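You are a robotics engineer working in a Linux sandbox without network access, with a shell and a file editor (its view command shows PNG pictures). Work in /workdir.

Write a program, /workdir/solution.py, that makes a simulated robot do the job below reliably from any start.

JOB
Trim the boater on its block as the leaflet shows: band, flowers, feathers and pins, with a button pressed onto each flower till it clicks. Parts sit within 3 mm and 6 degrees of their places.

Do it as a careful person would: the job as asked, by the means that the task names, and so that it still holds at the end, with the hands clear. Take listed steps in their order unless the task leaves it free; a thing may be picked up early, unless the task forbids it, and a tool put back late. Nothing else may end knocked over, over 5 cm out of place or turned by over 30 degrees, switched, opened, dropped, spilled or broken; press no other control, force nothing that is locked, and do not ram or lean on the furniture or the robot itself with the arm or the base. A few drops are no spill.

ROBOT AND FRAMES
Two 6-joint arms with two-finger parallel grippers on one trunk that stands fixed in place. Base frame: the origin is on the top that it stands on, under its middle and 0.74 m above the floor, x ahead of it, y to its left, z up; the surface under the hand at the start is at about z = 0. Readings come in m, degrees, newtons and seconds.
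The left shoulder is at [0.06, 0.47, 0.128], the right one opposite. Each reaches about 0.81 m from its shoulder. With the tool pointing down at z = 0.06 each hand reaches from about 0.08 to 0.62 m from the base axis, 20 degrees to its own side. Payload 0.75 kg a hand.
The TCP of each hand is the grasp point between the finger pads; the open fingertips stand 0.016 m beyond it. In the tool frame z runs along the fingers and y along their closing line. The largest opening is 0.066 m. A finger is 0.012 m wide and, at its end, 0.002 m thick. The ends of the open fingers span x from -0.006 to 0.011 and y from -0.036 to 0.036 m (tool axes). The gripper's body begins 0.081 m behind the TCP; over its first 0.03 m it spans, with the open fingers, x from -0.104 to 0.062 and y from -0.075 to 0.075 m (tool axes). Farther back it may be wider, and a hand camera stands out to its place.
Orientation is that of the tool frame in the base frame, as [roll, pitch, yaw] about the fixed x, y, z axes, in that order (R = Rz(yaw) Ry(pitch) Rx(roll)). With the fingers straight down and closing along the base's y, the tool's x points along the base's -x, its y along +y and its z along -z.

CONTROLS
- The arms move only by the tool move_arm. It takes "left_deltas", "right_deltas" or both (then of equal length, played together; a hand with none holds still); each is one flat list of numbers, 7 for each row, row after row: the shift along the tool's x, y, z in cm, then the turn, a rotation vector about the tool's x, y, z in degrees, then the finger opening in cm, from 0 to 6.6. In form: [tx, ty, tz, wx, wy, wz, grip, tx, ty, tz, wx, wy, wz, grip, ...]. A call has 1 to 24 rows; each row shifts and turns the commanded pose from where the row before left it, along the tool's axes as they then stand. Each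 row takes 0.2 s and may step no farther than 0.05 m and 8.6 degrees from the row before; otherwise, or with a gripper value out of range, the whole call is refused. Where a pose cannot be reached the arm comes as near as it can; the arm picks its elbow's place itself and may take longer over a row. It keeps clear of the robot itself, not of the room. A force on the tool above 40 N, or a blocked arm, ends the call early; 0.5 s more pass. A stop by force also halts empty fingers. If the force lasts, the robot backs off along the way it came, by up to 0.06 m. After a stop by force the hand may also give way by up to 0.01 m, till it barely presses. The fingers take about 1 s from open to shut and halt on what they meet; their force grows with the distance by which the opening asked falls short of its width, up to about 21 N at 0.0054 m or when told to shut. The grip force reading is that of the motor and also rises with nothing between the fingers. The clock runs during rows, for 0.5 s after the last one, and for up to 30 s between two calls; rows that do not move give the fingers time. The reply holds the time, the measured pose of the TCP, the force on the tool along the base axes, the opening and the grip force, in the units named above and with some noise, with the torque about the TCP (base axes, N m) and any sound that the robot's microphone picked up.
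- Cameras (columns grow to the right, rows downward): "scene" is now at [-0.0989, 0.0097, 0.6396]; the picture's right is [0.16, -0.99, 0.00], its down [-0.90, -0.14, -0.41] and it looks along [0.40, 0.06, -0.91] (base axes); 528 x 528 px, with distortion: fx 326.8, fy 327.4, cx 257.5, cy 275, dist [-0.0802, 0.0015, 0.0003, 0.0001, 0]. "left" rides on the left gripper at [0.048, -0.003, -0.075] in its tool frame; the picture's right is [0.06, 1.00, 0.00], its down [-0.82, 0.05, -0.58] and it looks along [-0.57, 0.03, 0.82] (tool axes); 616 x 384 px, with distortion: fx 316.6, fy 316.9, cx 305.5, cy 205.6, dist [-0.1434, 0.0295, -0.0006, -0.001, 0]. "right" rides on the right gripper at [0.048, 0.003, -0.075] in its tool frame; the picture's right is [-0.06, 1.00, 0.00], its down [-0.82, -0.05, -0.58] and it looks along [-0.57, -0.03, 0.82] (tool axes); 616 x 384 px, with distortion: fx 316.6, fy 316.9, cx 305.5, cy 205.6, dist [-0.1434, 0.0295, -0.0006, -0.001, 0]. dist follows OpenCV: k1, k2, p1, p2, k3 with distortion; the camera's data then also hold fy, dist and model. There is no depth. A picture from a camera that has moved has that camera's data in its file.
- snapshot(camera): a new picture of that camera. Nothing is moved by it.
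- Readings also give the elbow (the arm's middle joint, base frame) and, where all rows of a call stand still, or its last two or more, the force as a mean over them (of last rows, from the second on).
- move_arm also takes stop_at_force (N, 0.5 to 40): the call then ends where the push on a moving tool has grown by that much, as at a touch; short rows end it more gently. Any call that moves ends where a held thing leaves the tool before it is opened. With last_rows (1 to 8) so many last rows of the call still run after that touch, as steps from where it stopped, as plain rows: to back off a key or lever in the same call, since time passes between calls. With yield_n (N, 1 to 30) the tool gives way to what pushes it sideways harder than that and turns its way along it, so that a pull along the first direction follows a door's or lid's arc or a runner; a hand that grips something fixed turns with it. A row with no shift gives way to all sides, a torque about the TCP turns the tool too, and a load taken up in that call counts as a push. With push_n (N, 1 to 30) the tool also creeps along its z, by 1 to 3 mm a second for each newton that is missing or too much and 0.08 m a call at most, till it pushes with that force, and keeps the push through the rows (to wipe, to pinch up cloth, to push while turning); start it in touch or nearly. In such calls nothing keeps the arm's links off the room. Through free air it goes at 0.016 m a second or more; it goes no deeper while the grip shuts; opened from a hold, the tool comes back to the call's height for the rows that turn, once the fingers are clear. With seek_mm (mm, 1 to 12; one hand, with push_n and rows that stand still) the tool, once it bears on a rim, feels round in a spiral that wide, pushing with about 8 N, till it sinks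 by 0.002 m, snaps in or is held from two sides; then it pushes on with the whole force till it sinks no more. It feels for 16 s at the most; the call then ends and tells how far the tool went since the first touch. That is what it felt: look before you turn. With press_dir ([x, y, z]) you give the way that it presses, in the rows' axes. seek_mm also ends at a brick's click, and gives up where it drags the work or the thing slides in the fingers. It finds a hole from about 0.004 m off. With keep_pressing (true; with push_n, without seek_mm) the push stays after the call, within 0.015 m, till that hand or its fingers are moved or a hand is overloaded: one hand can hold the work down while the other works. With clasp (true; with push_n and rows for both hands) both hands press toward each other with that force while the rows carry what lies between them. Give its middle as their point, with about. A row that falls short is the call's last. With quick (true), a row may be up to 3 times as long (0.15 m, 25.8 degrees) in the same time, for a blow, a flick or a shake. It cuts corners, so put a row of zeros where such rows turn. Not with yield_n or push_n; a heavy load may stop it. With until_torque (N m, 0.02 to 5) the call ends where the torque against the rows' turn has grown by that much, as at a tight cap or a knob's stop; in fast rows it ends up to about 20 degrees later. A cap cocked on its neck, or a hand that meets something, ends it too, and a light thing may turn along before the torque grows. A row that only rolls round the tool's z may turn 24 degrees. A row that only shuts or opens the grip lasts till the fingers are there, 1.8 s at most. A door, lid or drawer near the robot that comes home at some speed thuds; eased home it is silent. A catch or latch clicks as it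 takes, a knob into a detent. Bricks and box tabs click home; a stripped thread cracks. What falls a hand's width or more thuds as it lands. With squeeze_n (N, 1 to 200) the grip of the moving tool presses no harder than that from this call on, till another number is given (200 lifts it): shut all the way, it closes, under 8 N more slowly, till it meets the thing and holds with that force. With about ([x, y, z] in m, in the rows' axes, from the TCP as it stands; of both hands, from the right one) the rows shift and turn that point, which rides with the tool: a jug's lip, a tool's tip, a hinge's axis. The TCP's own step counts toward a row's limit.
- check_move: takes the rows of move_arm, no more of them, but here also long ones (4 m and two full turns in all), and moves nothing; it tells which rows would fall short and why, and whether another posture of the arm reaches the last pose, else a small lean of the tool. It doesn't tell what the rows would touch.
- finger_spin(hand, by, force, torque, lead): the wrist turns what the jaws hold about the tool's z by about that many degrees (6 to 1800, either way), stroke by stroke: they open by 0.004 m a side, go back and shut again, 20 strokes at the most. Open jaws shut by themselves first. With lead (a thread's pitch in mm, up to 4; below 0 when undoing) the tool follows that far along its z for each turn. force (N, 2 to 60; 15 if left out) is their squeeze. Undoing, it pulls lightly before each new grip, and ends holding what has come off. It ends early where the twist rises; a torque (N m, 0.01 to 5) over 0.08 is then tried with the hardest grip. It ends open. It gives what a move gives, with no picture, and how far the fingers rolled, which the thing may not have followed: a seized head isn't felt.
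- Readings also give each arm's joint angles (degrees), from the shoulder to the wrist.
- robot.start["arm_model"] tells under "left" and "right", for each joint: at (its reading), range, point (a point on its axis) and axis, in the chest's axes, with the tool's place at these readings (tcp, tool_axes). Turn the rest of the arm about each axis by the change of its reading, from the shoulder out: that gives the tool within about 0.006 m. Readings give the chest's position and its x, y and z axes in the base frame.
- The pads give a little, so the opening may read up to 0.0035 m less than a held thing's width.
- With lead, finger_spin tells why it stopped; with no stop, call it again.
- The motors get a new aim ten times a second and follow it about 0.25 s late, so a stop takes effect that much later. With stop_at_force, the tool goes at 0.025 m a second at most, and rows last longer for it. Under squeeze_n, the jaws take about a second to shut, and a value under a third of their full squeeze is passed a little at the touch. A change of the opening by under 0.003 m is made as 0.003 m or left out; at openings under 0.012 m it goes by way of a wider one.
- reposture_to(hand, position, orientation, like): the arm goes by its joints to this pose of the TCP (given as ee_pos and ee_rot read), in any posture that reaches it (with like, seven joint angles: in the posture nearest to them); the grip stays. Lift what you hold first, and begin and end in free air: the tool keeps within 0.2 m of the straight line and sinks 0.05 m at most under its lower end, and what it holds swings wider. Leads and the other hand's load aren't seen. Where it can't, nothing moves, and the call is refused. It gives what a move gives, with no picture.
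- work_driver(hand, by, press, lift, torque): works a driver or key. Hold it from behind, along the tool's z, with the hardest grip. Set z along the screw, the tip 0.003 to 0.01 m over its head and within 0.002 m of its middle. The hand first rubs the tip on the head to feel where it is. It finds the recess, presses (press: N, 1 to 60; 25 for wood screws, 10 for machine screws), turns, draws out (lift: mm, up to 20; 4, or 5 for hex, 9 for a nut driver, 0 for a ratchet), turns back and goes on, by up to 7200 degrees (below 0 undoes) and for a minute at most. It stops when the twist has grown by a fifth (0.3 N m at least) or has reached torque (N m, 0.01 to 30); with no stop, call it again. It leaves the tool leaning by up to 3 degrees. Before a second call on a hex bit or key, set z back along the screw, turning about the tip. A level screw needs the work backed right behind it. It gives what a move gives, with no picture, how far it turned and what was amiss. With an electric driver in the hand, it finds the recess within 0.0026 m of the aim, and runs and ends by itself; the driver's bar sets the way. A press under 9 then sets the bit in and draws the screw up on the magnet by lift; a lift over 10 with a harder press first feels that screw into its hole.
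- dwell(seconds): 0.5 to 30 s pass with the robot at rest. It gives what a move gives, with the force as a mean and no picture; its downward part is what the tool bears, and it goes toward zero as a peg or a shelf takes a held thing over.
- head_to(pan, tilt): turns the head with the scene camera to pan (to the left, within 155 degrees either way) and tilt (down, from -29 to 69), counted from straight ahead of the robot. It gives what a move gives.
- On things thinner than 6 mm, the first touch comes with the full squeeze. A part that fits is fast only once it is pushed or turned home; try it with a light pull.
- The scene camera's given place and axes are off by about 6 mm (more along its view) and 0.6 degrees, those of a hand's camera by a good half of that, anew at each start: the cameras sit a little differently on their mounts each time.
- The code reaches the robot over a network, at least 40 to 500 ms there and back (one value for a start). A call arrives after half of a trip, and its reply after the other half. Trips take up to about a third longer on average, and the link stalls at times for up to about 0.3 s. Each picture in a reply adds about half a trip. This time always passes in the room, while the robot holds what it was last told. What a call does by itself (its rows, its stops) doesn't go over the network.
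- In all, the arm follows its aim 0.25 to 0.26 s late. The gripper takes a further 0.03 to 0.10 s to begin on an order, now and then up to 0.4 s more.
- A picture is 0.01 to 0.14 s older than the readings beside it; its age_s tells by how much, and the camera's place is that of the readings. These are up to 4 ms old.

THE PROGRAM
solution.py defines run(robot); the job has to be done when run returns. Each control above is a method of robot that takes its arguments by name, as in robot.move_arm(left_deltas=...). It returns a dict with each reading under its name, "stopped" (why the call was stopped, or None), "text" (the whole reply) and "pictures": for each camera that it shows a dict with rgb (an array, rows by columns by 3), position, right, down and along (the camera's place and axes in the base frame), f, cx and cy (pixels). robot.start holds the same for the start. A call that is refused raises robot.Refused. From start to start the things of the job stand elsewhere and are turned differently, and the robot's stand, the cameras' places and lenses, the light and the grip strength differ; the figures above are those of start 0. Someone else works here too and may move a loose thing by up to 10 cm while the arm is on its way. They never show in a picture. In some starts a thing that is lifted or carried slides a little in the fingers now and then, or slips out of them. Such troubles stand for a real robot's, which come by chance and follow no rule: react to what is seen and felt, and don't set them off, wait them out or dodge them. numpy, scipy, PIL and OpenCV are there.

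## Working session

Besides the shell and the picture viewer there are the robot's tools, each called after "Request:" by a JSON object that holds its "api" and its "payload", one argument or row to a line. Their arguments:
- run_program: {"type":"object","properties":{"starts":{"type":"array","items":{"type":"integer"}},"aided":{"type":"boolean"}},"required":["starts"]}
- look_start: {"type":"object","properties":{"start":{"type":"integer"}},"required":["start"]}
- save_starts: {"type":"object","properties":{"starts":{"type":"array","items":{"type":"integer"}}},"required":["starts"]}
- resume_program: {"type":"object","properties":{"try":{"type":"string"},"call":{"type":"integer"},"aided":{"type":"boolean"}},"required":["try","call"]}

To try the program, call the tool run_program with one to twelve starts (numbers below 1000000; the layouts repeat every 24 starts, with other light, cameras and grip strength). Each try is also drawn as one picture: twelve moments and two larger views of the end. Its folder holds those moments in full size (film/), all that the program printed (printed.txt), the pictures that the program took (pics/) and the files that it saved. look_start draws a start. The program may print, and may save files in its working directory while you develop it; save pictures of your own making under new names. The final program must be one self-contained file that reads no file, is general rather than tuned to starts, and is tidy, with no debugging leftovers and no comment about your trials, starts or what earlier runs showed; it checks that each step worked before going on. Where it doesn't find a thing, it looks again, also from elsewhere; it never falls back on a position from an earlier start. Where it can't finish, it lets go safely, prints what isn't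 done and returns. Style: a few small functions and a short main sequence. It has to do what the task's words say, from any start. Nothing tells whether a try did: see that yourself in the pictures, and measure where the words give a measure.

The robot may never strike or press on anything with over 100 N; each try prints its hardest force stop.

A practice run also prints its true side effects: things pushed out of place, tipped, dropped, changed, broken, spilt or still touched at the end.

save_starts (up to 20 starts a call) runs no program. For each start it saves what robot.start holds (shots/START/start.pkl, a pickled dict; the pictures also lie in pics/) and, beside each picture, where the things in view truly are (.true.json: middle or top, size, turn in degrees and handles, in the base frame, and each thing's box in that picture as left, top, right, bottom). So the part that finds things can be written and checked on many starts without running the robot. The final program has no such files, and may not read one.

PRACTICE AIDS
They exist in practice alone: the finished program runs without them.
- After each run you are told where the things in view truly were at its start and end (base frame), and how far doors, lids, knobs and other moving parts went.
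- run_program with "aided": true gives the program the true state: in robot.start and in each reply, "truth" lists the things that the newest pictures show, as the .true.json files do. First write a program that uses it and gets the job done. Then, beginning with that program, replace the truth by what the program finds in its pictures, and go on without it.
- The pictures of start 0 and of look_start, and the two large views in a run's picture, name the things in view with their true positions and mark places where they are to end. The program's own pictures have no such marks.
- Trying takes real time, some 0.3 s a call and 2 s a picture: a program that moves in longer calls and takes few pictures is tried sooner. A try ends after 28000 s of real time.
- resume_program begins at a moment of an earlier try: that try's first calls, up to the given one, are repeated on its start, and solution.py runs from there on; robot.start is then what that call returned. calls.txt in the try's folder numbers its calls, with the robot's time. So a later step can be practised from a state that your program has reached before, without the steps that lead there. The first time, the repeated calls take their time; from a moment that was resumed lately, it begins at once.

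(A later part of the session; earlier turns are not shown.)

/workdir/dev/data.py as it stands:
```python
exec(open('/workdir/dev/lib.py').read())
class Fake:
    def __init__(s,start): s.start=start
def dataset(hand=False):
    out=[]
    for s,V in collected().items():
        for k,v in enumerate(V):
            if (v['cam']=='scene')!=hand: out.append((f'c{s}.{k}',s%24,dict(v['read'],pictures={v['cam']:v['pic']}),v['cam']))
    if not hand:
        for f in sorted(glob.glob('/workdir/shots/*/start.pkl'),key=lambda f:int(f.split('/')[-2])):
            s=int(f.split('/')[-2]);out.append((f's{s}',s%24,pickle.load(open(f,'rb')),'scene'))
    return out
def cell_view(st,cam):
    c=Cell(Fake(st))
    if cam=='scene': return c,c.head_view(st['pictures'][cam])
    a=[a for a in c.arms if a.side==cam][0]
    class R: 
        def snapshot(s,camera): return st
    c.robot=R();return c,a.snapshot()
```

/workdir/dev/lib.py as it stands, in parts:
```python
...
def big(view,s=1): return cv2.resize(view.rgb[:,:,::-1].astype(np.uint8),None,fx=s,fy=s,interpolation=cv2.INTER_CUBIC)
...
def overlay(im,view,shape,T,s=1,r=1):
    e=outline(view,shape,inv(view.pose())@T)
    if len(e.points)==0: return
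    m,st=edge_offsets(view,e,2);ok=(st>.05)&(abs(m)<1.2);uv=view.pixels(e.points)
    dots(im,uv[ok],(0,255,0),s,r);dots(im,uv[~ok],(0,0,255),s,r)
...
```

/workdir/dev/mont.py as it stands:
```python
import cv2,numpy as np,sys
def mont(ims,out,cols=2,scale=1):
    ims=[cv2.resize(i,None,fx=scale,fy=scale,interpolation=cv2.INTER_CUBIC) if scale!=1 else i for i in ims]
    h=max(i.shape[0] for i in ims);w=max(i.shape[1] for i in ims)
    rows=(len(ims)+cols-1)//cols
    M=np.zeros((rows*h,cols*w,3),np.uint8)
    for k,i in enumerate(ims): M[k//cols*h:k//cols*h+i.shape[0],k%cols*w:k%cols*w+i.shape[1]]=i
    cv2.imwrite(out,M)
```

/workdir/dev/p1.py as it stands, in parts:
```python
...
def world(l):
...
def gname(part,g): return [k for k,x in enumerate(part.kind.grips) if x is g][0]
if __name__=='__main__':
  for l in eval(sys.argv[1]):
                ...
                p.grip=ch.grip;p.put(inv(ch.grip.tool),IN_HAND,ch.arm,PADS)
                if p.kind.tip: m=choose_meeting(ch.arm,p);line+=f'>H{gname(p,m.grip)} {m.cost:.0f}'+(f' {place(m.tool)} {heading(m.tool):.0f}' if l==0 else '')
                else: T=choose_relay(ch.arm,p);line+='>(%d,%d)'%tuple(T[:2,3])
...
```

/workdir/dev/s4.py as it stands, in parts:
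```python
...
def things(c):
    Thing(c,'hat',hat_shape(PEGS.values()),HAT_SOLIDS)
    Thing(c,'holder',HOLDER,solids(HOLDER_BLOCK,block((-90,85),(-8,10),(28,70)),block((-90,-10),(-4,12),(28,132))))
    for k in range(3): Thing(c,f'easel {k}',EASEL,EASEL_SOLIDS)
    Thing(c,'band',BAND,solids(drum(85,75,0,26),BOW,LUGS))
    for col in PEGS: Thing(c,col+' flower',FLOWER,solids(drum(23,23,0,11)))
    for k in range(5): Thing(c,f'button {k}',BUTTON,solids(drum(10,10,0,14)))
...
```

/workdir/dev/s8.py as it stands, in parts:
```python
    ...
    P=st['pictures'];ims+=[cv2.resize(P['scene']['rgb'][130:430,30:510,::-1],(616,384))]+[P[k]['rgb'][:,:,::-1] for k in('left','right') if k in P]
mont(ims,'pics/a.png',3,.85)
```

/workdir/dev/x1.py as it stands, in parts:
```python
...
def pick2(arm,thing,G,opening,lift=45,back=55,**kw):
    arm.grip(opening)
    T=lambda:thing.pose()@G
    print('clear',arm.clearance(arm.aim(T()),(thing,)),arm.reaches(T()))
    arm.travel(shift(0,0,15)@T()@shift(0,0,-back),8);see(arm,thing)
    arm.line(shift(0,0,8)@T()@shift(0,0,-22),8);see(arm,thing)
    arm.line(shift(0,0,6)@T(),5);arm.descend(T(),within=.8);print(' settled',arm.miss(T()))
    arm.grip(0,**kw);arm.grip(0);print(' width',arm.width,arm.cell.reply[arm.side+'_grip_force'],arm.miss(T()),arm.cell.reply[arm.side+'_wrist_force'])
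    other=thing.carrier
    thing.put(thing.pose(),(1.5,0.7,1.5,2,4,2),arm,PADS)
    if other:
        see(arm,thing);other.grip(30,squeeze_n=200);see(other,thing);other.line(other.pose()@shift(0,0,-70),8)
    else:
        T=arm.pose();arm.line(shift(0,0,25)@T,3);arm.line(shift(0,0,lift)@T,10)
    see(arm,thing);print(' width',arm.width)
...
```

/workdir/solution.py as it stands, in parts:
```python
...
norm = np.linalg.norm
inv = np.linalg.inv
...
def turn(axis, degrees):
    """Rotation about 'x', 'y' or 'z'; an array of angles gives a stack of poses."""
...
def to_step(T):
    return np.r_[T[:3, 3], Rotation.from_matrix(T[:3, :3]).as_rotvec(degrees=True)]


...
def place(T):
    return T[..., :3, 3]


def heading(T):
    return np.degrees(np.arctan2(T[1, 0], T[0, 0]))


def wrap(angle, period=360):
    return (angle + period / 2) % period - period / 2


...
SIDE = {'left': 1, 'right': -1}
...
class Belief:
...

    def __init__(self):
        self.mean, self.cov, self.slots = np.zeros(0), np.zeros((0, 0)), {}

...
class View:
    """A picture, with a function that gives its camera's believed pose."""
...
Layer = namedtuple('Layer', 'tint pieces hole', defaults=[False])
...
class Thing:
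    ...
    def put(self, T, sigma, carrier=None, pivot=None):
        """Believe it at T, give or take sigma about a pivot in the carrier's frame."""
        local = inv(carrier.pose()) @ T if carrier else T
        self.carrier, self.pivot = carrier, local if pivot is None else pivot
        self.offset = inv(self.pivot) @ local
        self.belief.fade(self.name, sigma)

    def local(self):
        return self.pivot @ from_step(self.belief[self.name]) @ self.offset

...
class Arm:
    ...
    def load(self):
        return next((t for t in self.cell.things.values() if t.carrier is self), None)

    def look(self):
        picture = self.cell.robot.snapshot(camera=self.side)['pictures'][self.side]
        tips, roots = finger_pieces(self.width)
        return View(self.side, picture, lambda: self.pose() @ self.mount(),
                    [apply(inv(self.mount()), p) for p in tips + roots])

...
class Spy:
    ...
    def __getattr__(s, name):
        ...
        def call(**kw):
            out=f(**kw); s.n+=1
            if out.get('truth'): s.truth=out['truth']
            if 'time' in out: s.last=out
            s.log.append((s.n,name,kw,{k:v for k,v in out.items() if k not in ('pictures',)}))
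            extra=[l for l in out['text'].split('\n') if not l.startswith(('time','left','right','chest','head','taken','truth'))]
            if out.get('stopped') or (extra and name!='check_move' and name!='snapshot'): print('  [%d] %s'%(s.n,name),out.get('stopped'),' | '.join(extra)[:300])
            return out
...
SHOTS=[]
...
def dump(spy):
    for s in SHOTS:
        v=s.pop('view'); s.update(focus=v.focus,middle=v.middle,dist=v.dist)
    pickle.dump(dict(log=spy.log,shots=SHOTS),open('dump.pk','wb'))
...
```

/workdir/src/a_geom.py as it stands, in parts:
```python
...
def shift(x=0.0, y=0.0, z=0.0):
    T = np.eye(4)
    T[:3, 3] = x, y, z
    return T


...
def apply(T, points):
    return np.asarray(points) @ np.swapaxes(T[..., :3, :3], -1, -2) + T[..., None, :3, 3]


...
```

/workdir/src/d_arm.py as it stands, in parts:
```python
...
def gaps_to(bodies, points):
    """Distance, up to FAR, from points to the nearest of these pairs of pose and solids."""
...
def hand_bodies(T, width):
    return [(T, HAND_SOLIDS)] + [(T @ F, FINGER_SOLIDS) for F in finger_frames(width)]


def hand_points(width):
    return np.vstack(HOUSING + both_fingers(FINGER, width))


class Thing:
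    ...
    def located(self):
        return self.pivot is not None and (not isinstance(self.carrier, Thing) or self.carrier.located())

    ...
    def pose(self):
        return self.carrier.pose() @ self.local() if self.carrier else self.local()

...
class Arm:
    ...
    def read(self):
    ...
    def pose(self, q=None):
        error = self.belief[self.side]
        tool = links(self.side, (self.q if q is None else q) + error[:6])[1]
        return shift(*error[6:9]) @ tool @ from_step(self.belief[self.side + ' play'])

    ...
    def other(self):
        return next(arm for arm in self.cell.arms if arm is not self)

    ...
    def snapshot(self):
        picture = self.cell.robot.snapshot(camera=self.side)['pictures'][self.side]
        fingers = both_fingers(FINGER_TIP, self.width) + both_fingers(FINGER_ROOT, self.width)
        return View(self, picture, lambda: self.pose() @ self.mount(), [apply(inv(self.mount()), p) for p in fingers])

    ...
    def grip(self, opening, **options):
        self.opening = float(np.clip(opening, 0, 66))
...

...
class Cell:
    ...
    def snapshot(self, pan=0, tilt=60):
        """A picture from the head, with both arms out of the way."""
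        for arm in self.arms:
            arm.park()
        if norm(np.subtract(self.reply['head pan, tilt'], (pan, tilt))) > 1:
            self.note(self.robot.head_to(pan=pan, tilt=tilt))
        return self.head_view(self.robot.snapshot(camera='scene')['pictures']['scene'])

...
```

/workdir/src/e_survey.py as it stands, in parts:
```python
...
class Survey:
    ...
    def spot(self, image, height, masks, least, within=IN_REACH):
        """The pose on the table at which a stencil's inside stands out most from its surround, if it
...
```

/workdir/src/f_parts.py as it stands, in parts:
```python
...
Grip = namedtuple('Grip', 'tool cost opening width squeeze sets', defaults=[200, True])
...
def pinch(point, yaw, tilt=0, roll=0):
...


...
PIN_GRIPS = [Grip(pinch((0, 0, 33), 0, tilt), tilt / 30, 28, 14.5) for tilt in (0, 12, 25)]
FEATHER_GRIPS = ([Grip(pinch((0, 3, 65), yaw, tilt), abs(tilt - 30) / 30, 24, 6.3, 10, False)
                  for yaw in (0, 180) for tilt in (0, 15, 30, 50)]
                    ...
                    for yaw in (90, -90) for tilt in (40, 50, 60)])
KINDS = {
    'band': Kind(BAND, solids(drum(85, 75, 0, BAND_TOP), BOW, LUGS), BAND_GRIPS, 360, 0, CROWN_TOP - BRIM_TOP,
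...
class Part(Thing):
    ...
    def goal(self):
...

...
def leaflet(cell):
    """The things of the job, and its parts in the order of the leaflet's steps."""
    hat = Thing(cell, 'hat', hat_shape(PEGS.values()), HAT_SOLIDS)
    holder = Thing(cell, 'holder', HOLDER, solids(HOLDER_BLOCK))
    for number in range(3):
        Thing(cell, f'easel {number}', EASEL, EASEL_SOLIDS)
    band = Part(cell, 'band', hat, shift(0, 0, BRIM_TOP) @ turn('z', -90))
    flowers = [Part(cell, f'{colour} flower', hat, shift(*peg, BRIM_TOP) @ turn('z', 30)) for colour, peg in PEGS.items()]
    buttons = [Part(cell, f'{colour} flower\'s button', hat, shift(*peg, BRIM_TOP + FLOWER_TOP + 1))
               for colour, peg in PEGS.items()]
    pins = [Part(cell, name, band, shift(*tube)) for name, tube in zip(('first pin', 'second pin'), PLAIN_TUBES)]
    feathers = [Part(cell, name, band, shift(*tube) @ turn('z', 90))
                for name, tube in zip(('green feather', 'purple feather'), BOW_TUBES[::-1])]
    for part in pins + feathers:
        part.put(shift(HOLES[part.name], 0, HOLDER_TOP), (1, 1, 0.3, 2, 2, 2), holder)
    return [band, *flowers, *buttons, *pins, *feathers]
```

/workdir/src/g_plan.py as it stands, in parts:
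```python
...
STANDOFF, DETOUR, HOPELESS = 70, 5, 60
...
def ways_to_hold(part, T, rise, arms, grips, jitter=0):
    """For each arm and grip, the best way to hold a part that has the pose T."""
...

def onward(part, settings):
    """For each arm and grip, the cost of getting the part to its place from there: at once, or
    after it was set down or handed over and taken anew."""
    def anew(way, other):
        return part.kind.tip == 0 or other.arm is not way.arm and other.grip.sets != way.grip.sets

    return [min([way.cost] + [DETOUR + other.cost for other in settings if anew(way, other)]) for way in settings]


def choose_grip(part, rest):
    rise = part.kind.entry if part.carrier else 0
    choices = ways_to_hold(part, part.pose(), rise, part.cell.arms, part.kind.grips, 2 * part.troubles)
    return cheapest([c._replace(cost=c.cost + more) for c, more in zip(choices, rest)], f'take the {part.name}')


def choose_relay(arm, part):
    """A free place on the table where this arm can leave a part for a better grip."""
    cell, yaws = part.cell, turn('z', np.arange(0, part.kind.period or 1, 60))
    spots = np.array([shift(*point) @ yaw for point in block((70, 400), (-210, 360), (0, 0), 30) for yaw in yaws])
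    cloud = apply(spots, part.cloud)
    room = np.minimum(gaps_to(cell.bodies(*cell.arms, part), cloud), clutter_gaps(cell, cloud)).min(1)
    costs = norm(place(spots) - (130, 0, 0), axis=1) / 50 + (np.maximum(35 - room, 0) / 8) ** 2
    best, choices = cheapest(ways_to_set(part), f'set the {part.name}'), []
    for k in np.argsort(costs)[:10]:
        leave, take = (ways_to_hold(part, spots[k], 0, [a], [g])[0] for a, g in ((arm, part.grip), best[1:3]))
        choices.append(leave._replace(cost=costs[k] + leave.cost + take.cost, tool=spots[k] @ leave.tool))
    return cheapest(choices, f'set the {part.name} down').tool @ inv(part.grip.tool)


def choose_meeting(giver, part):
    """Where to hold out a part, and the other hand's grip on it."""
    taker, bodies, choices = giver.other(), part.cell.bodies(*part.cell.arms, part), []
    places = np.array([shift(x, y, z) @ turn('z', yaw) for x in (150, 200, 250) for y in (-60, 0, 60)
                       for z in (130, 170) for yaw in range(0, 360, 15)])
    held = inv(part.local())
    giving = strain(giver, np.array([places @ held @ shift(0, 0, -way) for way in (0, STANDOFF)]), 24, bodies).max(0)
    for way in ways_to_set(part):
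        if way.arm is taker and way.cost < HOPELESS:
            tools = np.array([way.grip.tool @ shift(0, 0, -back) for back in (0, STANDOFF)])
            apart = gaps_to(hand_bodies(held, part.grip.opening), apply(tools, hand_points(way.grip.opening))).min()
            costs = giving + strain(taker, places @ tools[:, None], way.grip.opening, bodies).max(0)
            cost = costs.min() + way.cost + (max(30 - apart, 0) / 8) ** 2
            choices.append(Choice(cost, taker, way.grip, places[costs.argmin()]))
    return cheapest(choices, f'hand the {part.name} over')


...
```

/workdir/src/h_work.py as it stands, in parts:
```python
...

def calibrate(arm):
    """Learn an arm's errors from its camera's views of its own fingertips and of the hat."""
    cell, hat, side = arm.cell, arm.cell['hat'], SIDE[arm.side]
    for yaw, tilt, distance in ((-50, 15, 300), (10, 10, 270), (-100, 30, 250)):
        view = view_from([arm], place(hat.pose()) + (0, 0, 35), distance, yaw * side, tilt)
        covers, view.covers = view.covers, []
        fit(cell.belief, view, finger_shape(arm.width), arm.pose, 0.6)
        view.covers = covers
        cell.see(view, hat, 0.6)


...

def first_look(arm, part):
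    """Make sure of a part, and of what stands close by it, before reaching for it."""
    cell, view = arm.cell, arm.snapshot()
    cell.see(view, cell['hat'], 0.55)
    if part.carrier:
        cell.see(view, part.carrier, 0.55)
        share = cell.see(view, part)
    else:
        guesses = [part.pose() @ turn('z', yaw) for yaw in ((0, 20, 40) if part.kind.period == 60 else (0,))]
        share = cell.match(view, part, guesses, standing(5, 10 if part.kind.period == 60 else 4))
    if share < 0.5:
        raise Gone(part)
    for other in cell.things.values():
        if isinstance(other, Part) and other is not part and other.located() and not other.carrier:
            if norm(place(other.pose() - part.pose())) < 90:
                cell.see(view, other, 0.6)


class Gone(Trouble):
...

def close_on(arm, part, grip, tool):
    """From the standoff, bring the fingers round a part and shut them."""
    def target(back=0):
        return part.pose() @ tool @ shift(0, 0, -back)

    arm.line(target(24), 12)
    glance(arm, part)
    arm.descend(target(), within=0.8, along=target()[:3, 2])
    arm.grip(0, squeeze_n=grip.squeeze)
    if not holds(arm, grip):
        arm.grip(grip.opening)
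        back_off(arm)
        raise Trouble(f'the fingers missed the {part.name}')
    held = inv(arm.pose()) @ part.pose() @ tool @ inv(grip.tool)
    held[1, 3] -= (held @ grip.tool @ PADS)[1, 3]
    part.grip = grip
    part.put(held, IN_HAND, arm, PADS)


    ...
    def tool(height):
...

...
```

```bash
cd /workdir; python3 - <<'E'
p='src/f_parts.py';s=open(p).read()
a=s.index("FEATHER_GRIPS");b=s.index("KINDS = {")
s=s[:a]+'''FEATHER_GRIPS = ([Grip(pinch((0, 3, 65), yaw, tilt), 0, 24, 6.3, 10, False)
                  for yaw in (0, 180) for tilt in (15, 30, 45)]
                 + [Grip(pinch((0, 0, 12), yaw, tilt), (tilt - 50) / 10, 24, 10, 4)
                    for yaw in (-135, -90, -45, 45, 65, 90, 135) for tilt in (50, 60)])
'''+s[b:]
s=s.replace("zip(('green feather', 'purple feather'), BOW_TUBES[::-1])","zip(('purple feather', 'green feather'), BOW_TUBES)")
open(p,'w').write(s)
p='src/g_plan.py';s=open(p).read()
a=s.index("def onward");b=s.index("def choose_grip")
s=s[:a]+'''def crowding(one, other):
    """What it costs to have both hands on a part, with these grips."""
    tools = np.array([other.tool @ shift(0, 0, -way) for way in (0, STANDOFF / 2, STANDOFF)])
    gap = gaps_to(hand_bodies(one.tool, one.opening), apply(tools, hand_points(other.opening))).min()
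    return (max(32 - gap, 0) / 4) ** 2


def onward(part, settings):
    """For each arm and grip, the cost of getting the part to its place from there: at once, or
    after it was taken anew. A part that can stand is set down for that, the others are handed over."""
    def anew(way, other):
        if part.kind.tip:
            return crowding(way.grip, other.grip) if other.arm is not way.arm else np.inf
        return 0

    able = [other for other in settings if other.cost < HOPELESS]
    return [min([way.cost] + [DETOUR + other.cost + anew(way, other) for other in able]) for way in settings]


'''+s[b:]
s=s.replace("""            apart = gaps_to(hand_bodies(held, part.grip.opening), apply(tools, hand_points(way.grip.opening))).min()
""","").replace("(max(30 - apart, 0) / 8) ** 2","crowding(part.grip, way.grip)")
open(p,'w').write(s)
p='dev/p1.py';s=open(p).read()
s=s.replace("if l==0 else","if l%4==0 else")
open(p,'w').write(s)
E
python3 dev/p1.py "range(0,24,2)" | sed 's/:.*| sp[^|]*|/:/'
```

```text
0: pf L2 1+24>H19 20 [250.  60. 170.] -30 | gf L5 1+19>H13 16 [200.  60. 170.] 90 |  5s
2: pf L2 1+19>H19 16 | gf L5 1+20>H13 16 |  5s
4: pf L2 2+20>H19 17 [250.  60. 170.] -30 | gf L5 1+20>H13 17 [200.  60. 170.] 90 |  5s
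6: pf L2 1+23>H19 19 | gf L5 1+23>H13 19 |  5s
8: pf L2 1+21>H19 17 [250.  60. 170.] -30 | gf L5 1+21>H13 17 [200.  60. 170.] 90 |  5s
10: pf L2 1+19>H19 15 | gf L5 1+21>H13 18 |  5s
12: pf L2 1+22>H19 18 [250.  60. 170.] -30 | gf L5 2+23>H13 19 [200.  60. 170.] 90 |  5s
14: pf L2 1+22>H19 18 | gf L5 2+21>H13 18 |  5s
16: pf L2 1+22>H19 18 [250.  60. 170.] -30 | gf L5 1+21>H13 18 [200.  60. 170.] 90 |  5s
18: pf L2 1+20>H19 16 | gf L5 1+21>H13 18 |  5s
20: pf L2 1+22>H19 18 [250.  60. 170.] -30 | gf L5 1+21>H13 18 [200.  60. 170.] 90 |  5s
22: pf L2 1+22>H19 18 | gf L5 2+20>H13 16 |  5s
```

```bash
cd /workdir; cat > dev/p2.py <<'E'
exec(open('/workdir/dev/p1.py').read().split("if __name__")[0])
for gt in (15,30,45,55):
  g=pinch((0,3,65),180,gt)
  print(gt,{y:[round(float(gaps_to(hand_bodies(g,24),apply(np.array([pinch((0,0,12),y,t)@shift(0,0,-b) for b in (0,35,70)]),hand_points(24))).min())) for t in (50,60)] for y in (30,45,55,65,90)})
for l in (0,4,8):
  c,parts=world(l)
  for p in parts:
    if 'feather' in p.name:
        G=[Grip(pinch((0,0,12),y,t),0,20,10,4) for y in (30,45,55,65,90) for t in (50,60)]
        print(l,p.name,[round(float(w.cost),1) for w in ways_to_hold(p,p.goal(),21,c.arms[1:],G)])
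        G=[Grip(pinch((0,3,65),y,t),0,24,10,4) for y in (0,180) for t in (15,30,45,55)]
        print('   pick',[round(float(w.cost),1) for w in ways_to_hold(p,p.pose(),21,c.arms[:1],G)])
    p.put(p.spot,LET_GO,p.seat)
E
python3 dev/p2.py
```

```text
15 {30: [-9, 6], 45: [-12, 2], 55: [-10, -3], 65: [-10, -4], 90: [-13, -12]}
30 {30: [7, 19], 45: [-2, 16], 55: [-5, 7], 65: [-8, 2], 90: [-14, -12]}
45 {30: [13, 18], 45: [11, 19], 55: [11, 17], 65: [11, 17], 90: [0, 4]}
55 {30: [12, 19], 45: [11, 18], 55: [11, 17], 65: [10, 16], 90: [0, 12]}
0 purple feather [11.2, 8.2, 8.9, 3.8, inf, inf, inf, 5.5, 1.2, 1.1]
   pick [0.5, 0.6, 1.2, 1.5, 0.8, 0.9, 2.3, 4.3]
0 green feather [2.0, 1.9, 4.4, 2.4, inf, 5.8, inf, inf, 1.6, 1.2]
   pick [0.5, 0.6, 0.7, 0.7, 0.7, 0.8, 1.3, 2.4]
4 purple feather [10.9, 8.2, 8.4, 5.5, inf, inf, inf, inf, 1.2, 1.1]
   pick [1.8, 3.2, 2.4, 1.5, 0.6, 0.7, 0.8, 0.8]
4 green feather [2.0, 1.9, 4.6, 3.4, inf, inf, inf, inf, 1.6, 1.2]
   pick [3.7, 7.1, 5.7, 2.1, 1.2, 0.7, 0.8, 0.8]
8 purple feather [11.5, 8.4, inf, 5.6, inf, inf, inf, inf, 1.1, 1.1]
   pick [2.6, 3.2, 1.5, 1.5, 2.4, 2.3, 1.1, 1.1]
8 green feather [2.3, 1.9, 5.9, 3.9, inf, inf, inf, inf, 1.4, 1.1]
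   pick [3.0, 3.8, 1.7, 0.8, 2.8, 2.7, 1.2, 0.8]
```

```bash
cd /workdir; python3 - <<'E'
p='src/f_parts.py';s=open(p).read()
a=s.index("FEATHER_GRIPS");b=s.index("KINDS = {")
s=s[:a]+'''FEATHER_GRIPS = ([Grip(pinch((0, 3.5, 68), yaw, tilt), 0, 24, 6.3, 10, False) for yaw in (0, 180) for tilt in (30, 45, 55)]
                 + [Grip(pinch((0, 0, 12), yaw, tilt), 0, 22, 10, 4)
                    for yaw in (-120, -90, -60, 45, 90, 105, 120) for tilt in (50, 60)])
'''+s[b:]
s=s.replace("zip(('purple feather', 'green feather'), BOW_TUBES)","zip(('green feather', 'purple feather'), BOW_TUBES[::-1])")
open(p,'w').write(s)
p='src/g_plan.py';s=open(p).read()
s=s.replace("(max(32 - gap, 0) / 4) ** 2","(max(25 - gap, 0) / 4) ** 2")
open(p,'w').write(s)
E
python3 dev/p1.py "range(0,24)" | sed 's/:.*| sp[^|]*|/:/'
```

```text
0: gf L2 1+9>H17 5 [250. -60. 170.] -90 | pf L1 1+8>H19 4 [250.   0. 170.] -90 |  6s
1: gf L2 1+9>H17 5 | pf L1 1+8>H19 4 |  5s
2: gf L2 1+9>H17 5 | pf L1 1+8>H19 4 |  5s
3: gf L2 1+9>H17 5 | pf L2 1+8>H19 4 |  5s
4: gf L4 1+10>H13 6 [200.  60. 170.] 90 | pf L2 1+8>H19 5 [250.   0. 170.] -90 |  5s
5: gf L2 1+9>H17 5 | pf L1 1+8>H19 4 |  5s
6: gf L2 2+9>H17 5 | pf L2 1+8>H19 4 |  4s
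7: gf L2 1+9>H17 5 | pf L1 1+8>H19 4 |  5s
8: gf L2 1+9>H17 5 [250. -60. 170.] -90 | pf L2 1+8>H19 4 [250.   0. 170.] -90 |  5s
9: gf L2 1+9>H17 5 | pf L1 1+8>H19 4 |  4s
10: gf L2 1+9>H17 5 | pf L2 1+8>H19 4 |  5s
11: gf L2 1+9>H17 5 | pf L1 1+8>H19 4 |  5s
12: gf L2 1+9>H17 5 [250. -60. 170.] -90 | pf L1 1+8>H19 4 [250.   0. 170.] -90 |  5s
13: gf L2 1+9>H17 5 | pf L1 1+8>H19 4 |  5s
14: gf L2 1+9>H17 5 | pf L1 1+8>H19 4 |  5s
15: gf L2 1+9>H17 5 | pf L1 1+8>H19 4 |  5s
16: gf L2 1+9>H17 5 [250. -60. 170.] -90 | pf L1 1+8>H19 4 [250.   0. 170.] -90 |  4s
17: gf L2 1+9>H17 5 | pf L1 1+8>H19 4 |  5s
18: gf L2 1+9>H17 5 | pf L2 1+8>H19 4 |  5s
19: gf L2 1+9>H17 5 | pf L2 1+8>H19 4 |  4s
20: gf L2 1+9>H17 5 [250. -60. 170.] -90 | pf L1 1+8>H19 4 [250.   0. 170.] -90 |  5s
21: gf L2 1+9>H17 5 | pf L1 1+8>H19 4 |  4s
22: gf L2 1+9>H17 5 | pf L2 1+8>H19 4 |  5s
23: gf L2 1+9>H17 5 | pf L1 1+8>H19 4 |  5s
```

```bash
cd /workdir; cat > dev/hook.py <<'E'

# ======== development hooks
import pickle, os, sys, time as _time, traceback
np.set_printoptions(precision=1, suppress=True, linewidth=200)
LOG=[];SHOTS=[];SPY=None;CELL=None
def say(*a): LOG.append('[%d] '%SPY.n+' '.join(str(x) for x in a))
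_print=print
def print(*a): say('PRINT',*a);_print('[%d]'%SPY.n,*a)
class Spy:
    def __init__(s, robot): s.r=robot; s.start=robot.start; s.Refused=robot.Refused; s.log=[]; s.n=0; s.truth=robot.start.get('truth'); s.last=robot.start
    def __getattr__(s, name):
        f=getattr(s.r,name)
        def call(**kw):
            out=f(**kw); s.n+=1
            if out.get('truth'): s.truth=out['truth']
            if 'time' in out: s.last=out
            s.log.append((s.n,name,kw,{k:v for k,v in out.items() if k not in ('pictures','text')}))
            extra=[l for l in out['text'].split('\n') if not l.startswith(('time','left','right','chest','head','taken','truth'))]
            if out.get('stopped') or (extra and name!='check_move' and name!='snapshot'): say('  !!',name,out.get('stopped'),' | '.join(extra)[:300])
            return out
        return call
def true(t):
    key={'hat':'boater'}.get(t.name,t.name.replace(' flower',' felt') if t.name.endswith('flower') else t.name if 'feather' in t.name else t.name.split()[-1])
    c=[x for x in SPY.truth or [] if (key in x['name'] if key!='pin' else 'hat pin' in x['name'])]
    if t.located(): c.sort(key=lambda x:norm(np.array(x['centre'])*1e3-place(t.pose())))
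    return (np.array(c[0]['centre'])*1e3,c[0]['yaw'],c[0]['tilt']) if c else ()
def where(t):
    if not t.located(): return t.name+' ?'
    T=t.pose();return '%s %s yaw %.1f tilt %.1f'%(t.name,place(T),heading(T),np.degrees(np.arccos(min(T[2,2],1))))+(' TRUE %s %s %s'%true(t) if true(t) else '')
def shot(v):
    SHOTS.append(dict(n=SPY.n,side=v.camera.side if v.camera else 'scene',view=v,fits=[],cam=v.pose(),covers=v.covers));v.shot=SHOTS[-1];return v
def wrap_(owner,name,after):
    f=getattr(owner,name) if owner else globals().get(name)
    if f is None: return
    def g(*a,**k):
        out=f(*a,**k);after(out,*a,**k);return out
    setattr(owner,name,g) if owner else globals().__setitem__(name,g)
wrap_(Arm,'snapshot',lambda v,*a:shot(v));wrap_(Cell,'head_view',lambda v,*a:shot(v))
def _cell(out,c,r):
    global CELL;CELL=c
wrap_(Cell,'__init__',_cell)
_fit=fit
def fit(belief,view,shape,pose,least=0.5,hidden=None):
    T0=inv(view.pose())@pose(); s=_fit(belief,view,shape,pose,least,hidden)
    if hasattr(view,'shot') and least<2:
        view.shot['fits'].append(dict(shape=[tuple(l) for l in shape],before=T0,after=inv(view.pose())@pose(),share=s,least=least,world=pose())); view.shot['cam']=view.pose()
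    return s
def fits():
    return ' '.join('%.2f(%.1f)'%(f['share'],norm(place(f['after']-f['before']))) for f in SHOTS[-1]['fits'])
gi=lambda p,g:[k for k,x in enumerate(p.kind.grips) if x is g][0]
wrap_(None,'survey',lambda o,c,v:say('survey',*[t.name.split()[0][:3]+t.name.split()[-1][0]+('(%d,%d)'%tuple(t.pose()[:2,3]) if t.located() else '?') for t in c.things.values() if not t.carrier]))
wrap_(None,'calibrate',lambda o,a:say('calibrated',a.side,[' '.join('%.2f'%f['share'] for f in s['fits']) for s in SHOTS[-3:]],a.belief[a.side]))
wrap_(None,'glance',lambda o,a,p,*r:say('   glance',a.side[0],fits(),where(p)))
wrap_(None,'first_look',lambda o,a,p:say('   first',a.side[0],fits(),where(p)))
wrap_(None,'choose_grip',lambda o,p,r:say('GRIP',p.name,o.arm.side,gi(p,o.grip),'%.1f'%o.cost))
wrap_(None,'choose_meeting',lambda o,a,p:say(' meeting',gi(p,o.grip),'%.1f'%o.cost,place(o.tool),heading(o.tool)))
wrap_(None,'choose_relay',lambda o,a,p:say(' relay',place(o)))
wrap_(None,'close_on',lambda o,a,p,*r:say(' closed %.1f'%a.width,to_step(p.grip.tool@p.local())))
wrap_(Arm,'descend',lambda o,a,T,*r,**k:say('   descend left %.1f'%o,to_step(inv(T)@a.pose())))
wrap_(Arm,'sink',lambda o,a,d:say('   sink %.1f left %.1f'%(d,o),SPY.last[a.side+'_wrist_force']))
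wrap_(None,'let_go',lambda o,a,p,*r:say(' let go',to_step(inv(p.goal())@p.pose()) if p.carrier else ''))
wrap_(None,'press',lambda o,p:say(' pressed'))
def judge():
    hat=true(CELL['hat'])
    if not hat: return
    H=shift(*hat[0][:2])@turn('z',hat[1]+90);out=['hat yaw %d'%(hat[1]+90)]
    MID={'band':(3.5,0,13),'flower':(0,0,5.5),'button':(0,0,7),'pin':(0,0,10.3),'feather':(0,1,41.5)}
    for p in CELL.things.values():
        if isinstance(p,Part) and true(p):
            G=H@(p.spot if p.seat is CELL['hat'] else CELL['band'].spot@p.spot);c,yaw,tilt=true(p)
            d=c-apply(G,[MID[p.name.split()[-1]]])[0];y=wrap(yaw-heading(G),p.kind.period) if p.kind.period else 0
            out.append('%s%s %.0f,%.0f,%.0f y%.0f t%d%s'%(p.name[0],p.name.split()[-1][:2],*d,y,tilt,' BAD' if norm(d)>3 or np.hypot(y,tilt)>6 else ''))
    print(' | '.join(out))
_run=run
def run(robot):
    global SPY;SPY=spy=Spy(robot);t0=_time.process_time()
    try:
        _run(spy)
        if spy.truth: CELL.snapshot();judge()
    except Exception: print(traceback.format_exc()[-1200:])
    print('calls',spy.n,'pictures',len(SHOTS),'time',spy.last['time'],'cpu %.0f'%(_time.process_time()-t0))
    for s in SHOTS:
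        v=s.pop('view'); s.update(focus=v.focus,middle=v.middle,dist=v.dist,jpg=cv2.imencode('.jpg',v.rgb.astype(np.uint8),[1,97,cv2.IMWRITE_JPEG_SAMPLING_FACTOR,cv2.IMWRITE_JPEG_SAMPLING_FACTOR_444])[1])
    pickle.dump(dict(log=spy.log,shots=SHOTS),open('dump.pk','wb'));open('log.txt','w').write('\n'.join(LOG)+'\n')
E
cat > dev/mk.sh <<'E'
#!/bin/bash
# development build; "final" leaves the hooks out
cd /workdir
python3 - "$@" <<'P'
import glob,sys
text='\n\n\n'.join(open(f).read().strip('\n') for f in sorted(glob.glob('src/[a-z]_*.py')))+'\n'
for extra in sys.argv[1:]:
    if extra!='final': text+='\n'+open(extra).read()
if 'final' not in sys.argv: text+=open('dev/hook.py').read()
open('solution.py','w').write(text)
P
E
cat > dev/t4.py <<'E'
exec(open('/workdir/dev/lib.py').read())
def rundir(a): return sorted(glob.glob(f'/workdir/runs/*{a}'))[-1]
def getdump(run): return pickle.load(open(run+'/dump.pk','rb'))
def shot_view(s):
    pic=dict(rgb=cv2.imdecode(s['jpg'],1),f=s['focus'][0],fy=s['focus'][1],cx=s['middle'][0],cy=s['middle'][1],dist=s['dist'])
    return View(s['side'],pic,lambda:s['cam'],s['covers'])
def shots(run,ns,out='pics/a.png',cols=3,crop=None,k=1,marks=True):
    D=getdump(run);ims=[]
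    for s in D['shots']:
        if s['n'] not in ns: continue
        v=shot_view(s);im=big(v,k)
        for f in s['fits'] if marks else []: overlay(im,v,[Layer(*l) for l in f['shape']],v.pose()@f['after'],k,.8)
        if crop: im=im[crop[1]*k:crop[3]*k,crop[0]*k:crop[2]*k].copy()
        cv2.putText(im,str(s['n'])+' '+' '.join('%.2f'%f['share'] for f in s['fits']),(3,14),0,.5,(0,255,255),1);ims.append(im)
    mont(ims,out,cols)
if __name__=='__main__':
    run=rundir(sys.argv[1]);ns=[int(x) for x in sys.argv[2].split(',')]
    shots(run,ns,cols=int(sys.argv[3]) if len(sys.argv)>3 else 3,crop=eval(sys.argv[4]) if len(sys.argv)>4 else None,k=int(sys.argv[5]) if len(sys.argv)>5 else 1,marks=len(sys.argv)<7)
E
cat > dev/t5.py <<'E'
exec(open('/workdir/dev/t4.py').read().split("if __name__")[0])
run=rundir(sys.argv[1]);a,b=int(sys.argv[2]),int(sys.argv[3]);names=sys.argv[4:]
np.set_printoptions(precision=1,suppress=True,linewidth=220)
for n,name,kw,r in getdump(run)['log']:
    if a<=n<=b:
        tr=' '.join(f"{t['name'][-8:]} {np.array(t['centre'])*1e3} {t['yaw']} {t['tilt']}" for t in r.get('truth') or [] if any(x in t['name'] for x in names))
        h=[s for s in SIDE if s+'_deltas' in kw]
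        if h:
            h=h[0];d=np.reshape(kw[h+'_deltas'],(-1,7))
            print(n,h[0],len(d),'p',np.array(r[h+'_ee_pos'])*1e3,np.array(r[h+'_ee_rot']),'w %.1f'%(r[h+'_gripper_width']*1e3),'F',r[h+'_wrist_force'],r.get('stopped') or '',r.get('heard') or '',tr)
        else: print(n,name,tr)
E
dev/mk.sh; python3 -c "import solution"
```

```text
(no output)
```

Request:
{"api": "run_program", "payload": {
  "starts": [0],
  "aided": true
}}

```text
start 0: the program ran to its end; ended at 86 s after 34 calls; force stops 0; side effects: ht band is still touched; picture: runs/018_start0/film.png
truly, at the start (base frame, m): navy hat band middle [0.162, 0.279, 0.013], turned -178.0 degrees; green feather middle [0.352, 0.391, 0.07], turned -83.0 degrees; pearl hat pin middle [0.362, 0.292, 0.038], turned -83.0 degrees; purple feather middle [0.358, 0.341, 0.07], turned -83.0 degrees; pearl hat pin middle [0.368, 0.242, 0.038], turned -83.0 degrees; red felt flower middle [0.157, -0.089, 0.006], turned -156.0 degrees; yellow felt flower middle [0.096, 0.114, 0.006], turned -107.0 degrees; pink felt flower middle [0.046, -0.182, 0.006], turned -106.0 degrees; blue felt flower middle [0.196, -0.249, 0.006], turned 85.0 degrees; gilt press button middle [0.227, -0.194, 0.007], turned 107.0 degrees; gilt press button middle [0.267, -0.234, 0.007], turned -24.0 degrees; gilt press button middle [0.379, -0.23, 0.007], turned 63.0 degrees; gilt press button middle [0.291, -0.19, 0.007], turned 103.0 degrees; plain boater middle [0.292, 0.02, 0.055], turned -90.0 degrees; leaflet middle [0.537, -0.153, 0.133], turned -92.0 degrees; feather holder middle [0.359, 0.316, 0.014], turned -83.0 degrees
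truly, at the end (base frame, m): navy hat band middle [0.163, 0.28, 0.083], turned -178.0 degrees; green feather middle [0.352, 0.391, 0.07], turned -83.0 degrees; pearl hat pin middle [0.368, 0.242, 0.038], turned -83.0 degrees; red felt flower middle [0.157, -0.089, 0.006], turned -156.0 degrees; yellow felt flower middle [0.096, 0.114, 0.006], turned -107.0 degrees; pink felt flower middle [0.046, -0.182, 0.006], turned -106.0 degrees; blue felt flower middle [0.196, -0.249, 0.006], turned 85.0 degrees; gilt press button middle [0.227, -0.194, 0.007], turned 107.0 degrees; gilt press button middle [0.267, -0.234, 0.007], turned -24.0 degrees; gilt press button middle [0.379, -0.23, 0.007], turned 63.0 degrees; gilt press button middle [0.291, -0.19, 0.007], turned 103.0 degrees; feather holder middle [0.359, 0.316, 0.014], turned -83.0 degrees; long brim piece middle [0.29, -0.47, 0.012], turned 0.0 degrees; plain boater middle [0.292, 0.02, 0.055], turned -90.0 degrees; short brim piece middle [0.29, -0.55, 0.012], turned 90.0 degrees; leaflet middle [0.526, 0.31, 0.133], turned 90.0 degrees
[34] Traceback (most recent call last):
  File "solution.py", line 1534, in run
    _run(spy)
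    ~~~~^^^^^
  File "solution.py", line 1452, in run
    while parts and attach(parts[0]):
                    ~~~~~~^^^^^^^^^^
  File "solution.py", line 1427, in attach
    deliver(part.holder(), part)
    ~~~~~~~^^^^^^^^^^^^^^^^^^^^^
  File "solution.py", line 1369, in deliver
    way, least = next(pair for pair in zip(settings, onward(part, settings)) if pair[0][1:3] == (arm, part.grip))
                 ~~~~^^^^^^^^^^^^^^^^^^^^^^^^^^^^^^^^^^^^^^^^^^^^^^^^^^^^^^^^^^^^^^^^^^^^^^^^^^^^^^^^^^^^^^^^^^^^
  File "solution.py", line 1369, in <genexpr>
    way, least = next(pair for pair in zip(settings, onward(part, settings)) if pair[0][1:3] == (arm, part.grip))
                                                                                ^^^^^^^^^^^^^^^^^^^^^^^^^^^^^^^^
ValueError: The truth value of an array with more than one element is ambiguous. Use a.any() or a.all()

[34] calls 34 pictures 11 time 86.2 cpu 14
```

```bash
cd /workdir; python3 - <<'E'
p='src/h_work.py';s=open(p).read()
s=s.replace("""    way, least = next(pair for pair in zip(settings, onward(part, settings)) if pair[0][1:3] == (arm, part.grip))
""","""    way, least = next((way, least) for way, least in zip(settings, onward(part, settings))
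                      if way.arm is arm and way.grip is part.grip)
""")
open(p,'w').write(s)
E
cat runs/018_start0/log.txt | head -20 | cut -c1-260; dev/mk.sh; wc solution.py
```

```text
[5] survey hath(295,16) holh(365,314) eas0(441,-653) eas1(631,306) eas2(442,-154) banb(171,276) redf(160,-91) yelf(100,112) pinf(48,-184) bluf(198,-252) redb(230,-196) yelb(294,-192) pinb(382,-232) blub(268,-236)
[12] calibrated right ['0.93 0.94', '1.00 1.00', '0.98 0.99'] [ 0.6 -0.3 -0.2 -1.6  0.5 -1.5  4.6 -0.8 -3.8  3.   4.2 -0.5  0.1  0.3  0.6]
[19] calibrated left ['0.99 1.00', '1.00 1.00', '0.98 0.99'] [-0.3 -0.9  0.7 -1.2 -0.2 -0.   9.8 -1.2 -2.7 -1.4  1.6  3.7  0.4 -0.2  0.4]
[21] survey hath(294,16) holh(363,314) eas0(440,-653) eas1(630,306) eas2(441,-154) banb(170,276) redf(158,-91) yelf(99,112) pinf(47,-183) bluf(197,-251) redb(228,-196) yelb(380,-232) pinb(292,-192) blub(268,-236)
[21] GRIP band left 2 2.6
[24]    first l 0.89(1.6) 0.90(1.6) band [169.9 276.4  -0.1] yaw -178.7 tilt 0.1 TRUE [162. 279.  13.] -178.0 0
[24] GRIP band left 2 1.9
[26]    glance l 0.00(0.0) 0.86(0.3) band [169.9 276.3  -0. ] yaw -178.7 tilt 0.1 TRUE [162. 279.  13.] -178.0 0
[30]    descend left 0.3 [ 0.6 -0.4 -0.4 -0.  -0.3  0.2]
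[31]  closed 48.2 [ 0.4  0.4  0.1 -0.   0.2  0.3]
[34]    glance l 1.00(0.1) 0.83(1.0) band [170.2 276.3  70. ] yaw -178.3 tilt 1.3 TRUE [163. 280.  83.] -178.0 1
[34] PRINT Traceback (most recent call last):
  File "solution.py", line 1534, in run
    _run(spy)
    ~~~~^^^^^
  File "solution.py", line 1452, in run
    while parts and attach(parts[0]):
                    ~~~~~~^^^^^^^^^^
  File "solution.py", line 1427, in attach
    deliver(part.holder(), part)
 1541  8997 73115 solution.py
```

Request:
{"api": "run_program", "payload": {
  "starts": [0],
  "aided": true
}}

```text
start 0: the program ran to its end; ended at 1111 s after 693 calls; force stops 0; side effects: none; picture: runs/019_start0/film.png
truly, at the start (base frame, m): navy hat band middle [0.162, 0.279, 0.013], turned -178.0 degrees; green feather middle [0.352, 0.391, 0.07], turned -83.0 degrees; pearl hat pin middle [0.362, 0.292, 0.038], turned -83.0 degrees; purple feather middle [0.358, 0.341, 0.07], turned -83.0 degrees; pearl hat pin middle [0.368, 0.242, 0.038], turned -83.0 degrees; red felt flower middle [0.157, -0.089, 0.006], turned -156.0 degrees; yellow felt flower middle [0.096, 0.114, 0.006], turned -107.0 degrees; pink felt flower middle [0.046, -0.182, 0.006], turned -106.0 degrees; blue felt flower middle [0.196, -0.249, 0.006], turned 85.0 degrees; gilt press button middle [0.227, -0.194, 0.007], turned 107.0 degrees; gilt press button middle [0.267, -0.234, 0.007], turned -24.0 degrees; gilt press button middle [0.379, -0.23, 0.007], turned 63.0 degrees; gilt press button middle [0.291, -0.19, 0.007], turned 103.0 degrees; plain boater middle [0.292, 0.02, 0.055], turned -90.0 degrees; leaflet middle [0.537, -0.153, 0.133], turned -92.0 degrees; feather holder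 middle [0.359, 0.316, 0.014], turned -83.0 degrees
truly, at the end (base frame, m): navy hat band middle [0.292, 0.015, 0.038], turned -92.0 degrees; green feather middle [0.269, -0.069, 0.093], turned 7.0 degrees; pearl hat pin middle [0.314, 0.113, 0.061], turned -94.0 degrees; purple feather middle [0.308, -0.075, 0.093], turned 1.0 degrees; pearl hat pin middle [0.276, 0.115, 0.061], turned -61.0 degrees; red felt flower middle [0.231, 0.107, 0.031], turned 149.0 degrees; yellow felt flower middle [0.196, 0.053, 0.031], turned -89.0 degrees; pink felt flower middle [0.197, -0.016, 0.031], turned -148.0 degrees; blue felt flower middle [0.232, -0.07, 0.031], turned 151.0 degrees; gilt press button middle [0.23, 0.107, 0.044], turned -130.0 degrees; gilt press button middle [0.233, -0.07, 0.044], turned 42.0 degrees; gilt press button middle [0.196, 0.052, 0.044], turned 160.0 degrees; gilt press button middle [0.197, -0.016, 0.044], turned 159.0 degrees; long brim piece middle [0.29, -0.47, 0.012], turned 0.0 degrees; short brim piece middle [0.29, -0.55, 0.012], turned 90.0 degrees; short brim piece middle [0.29, -0.39, 0.012], turned 90.0 degrees
[314] the yellow flower's button does not go home; trying again
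[692] The boater is trimmed.
[693] calls 693 pictures 112 time 1110.5 cpu 56
```

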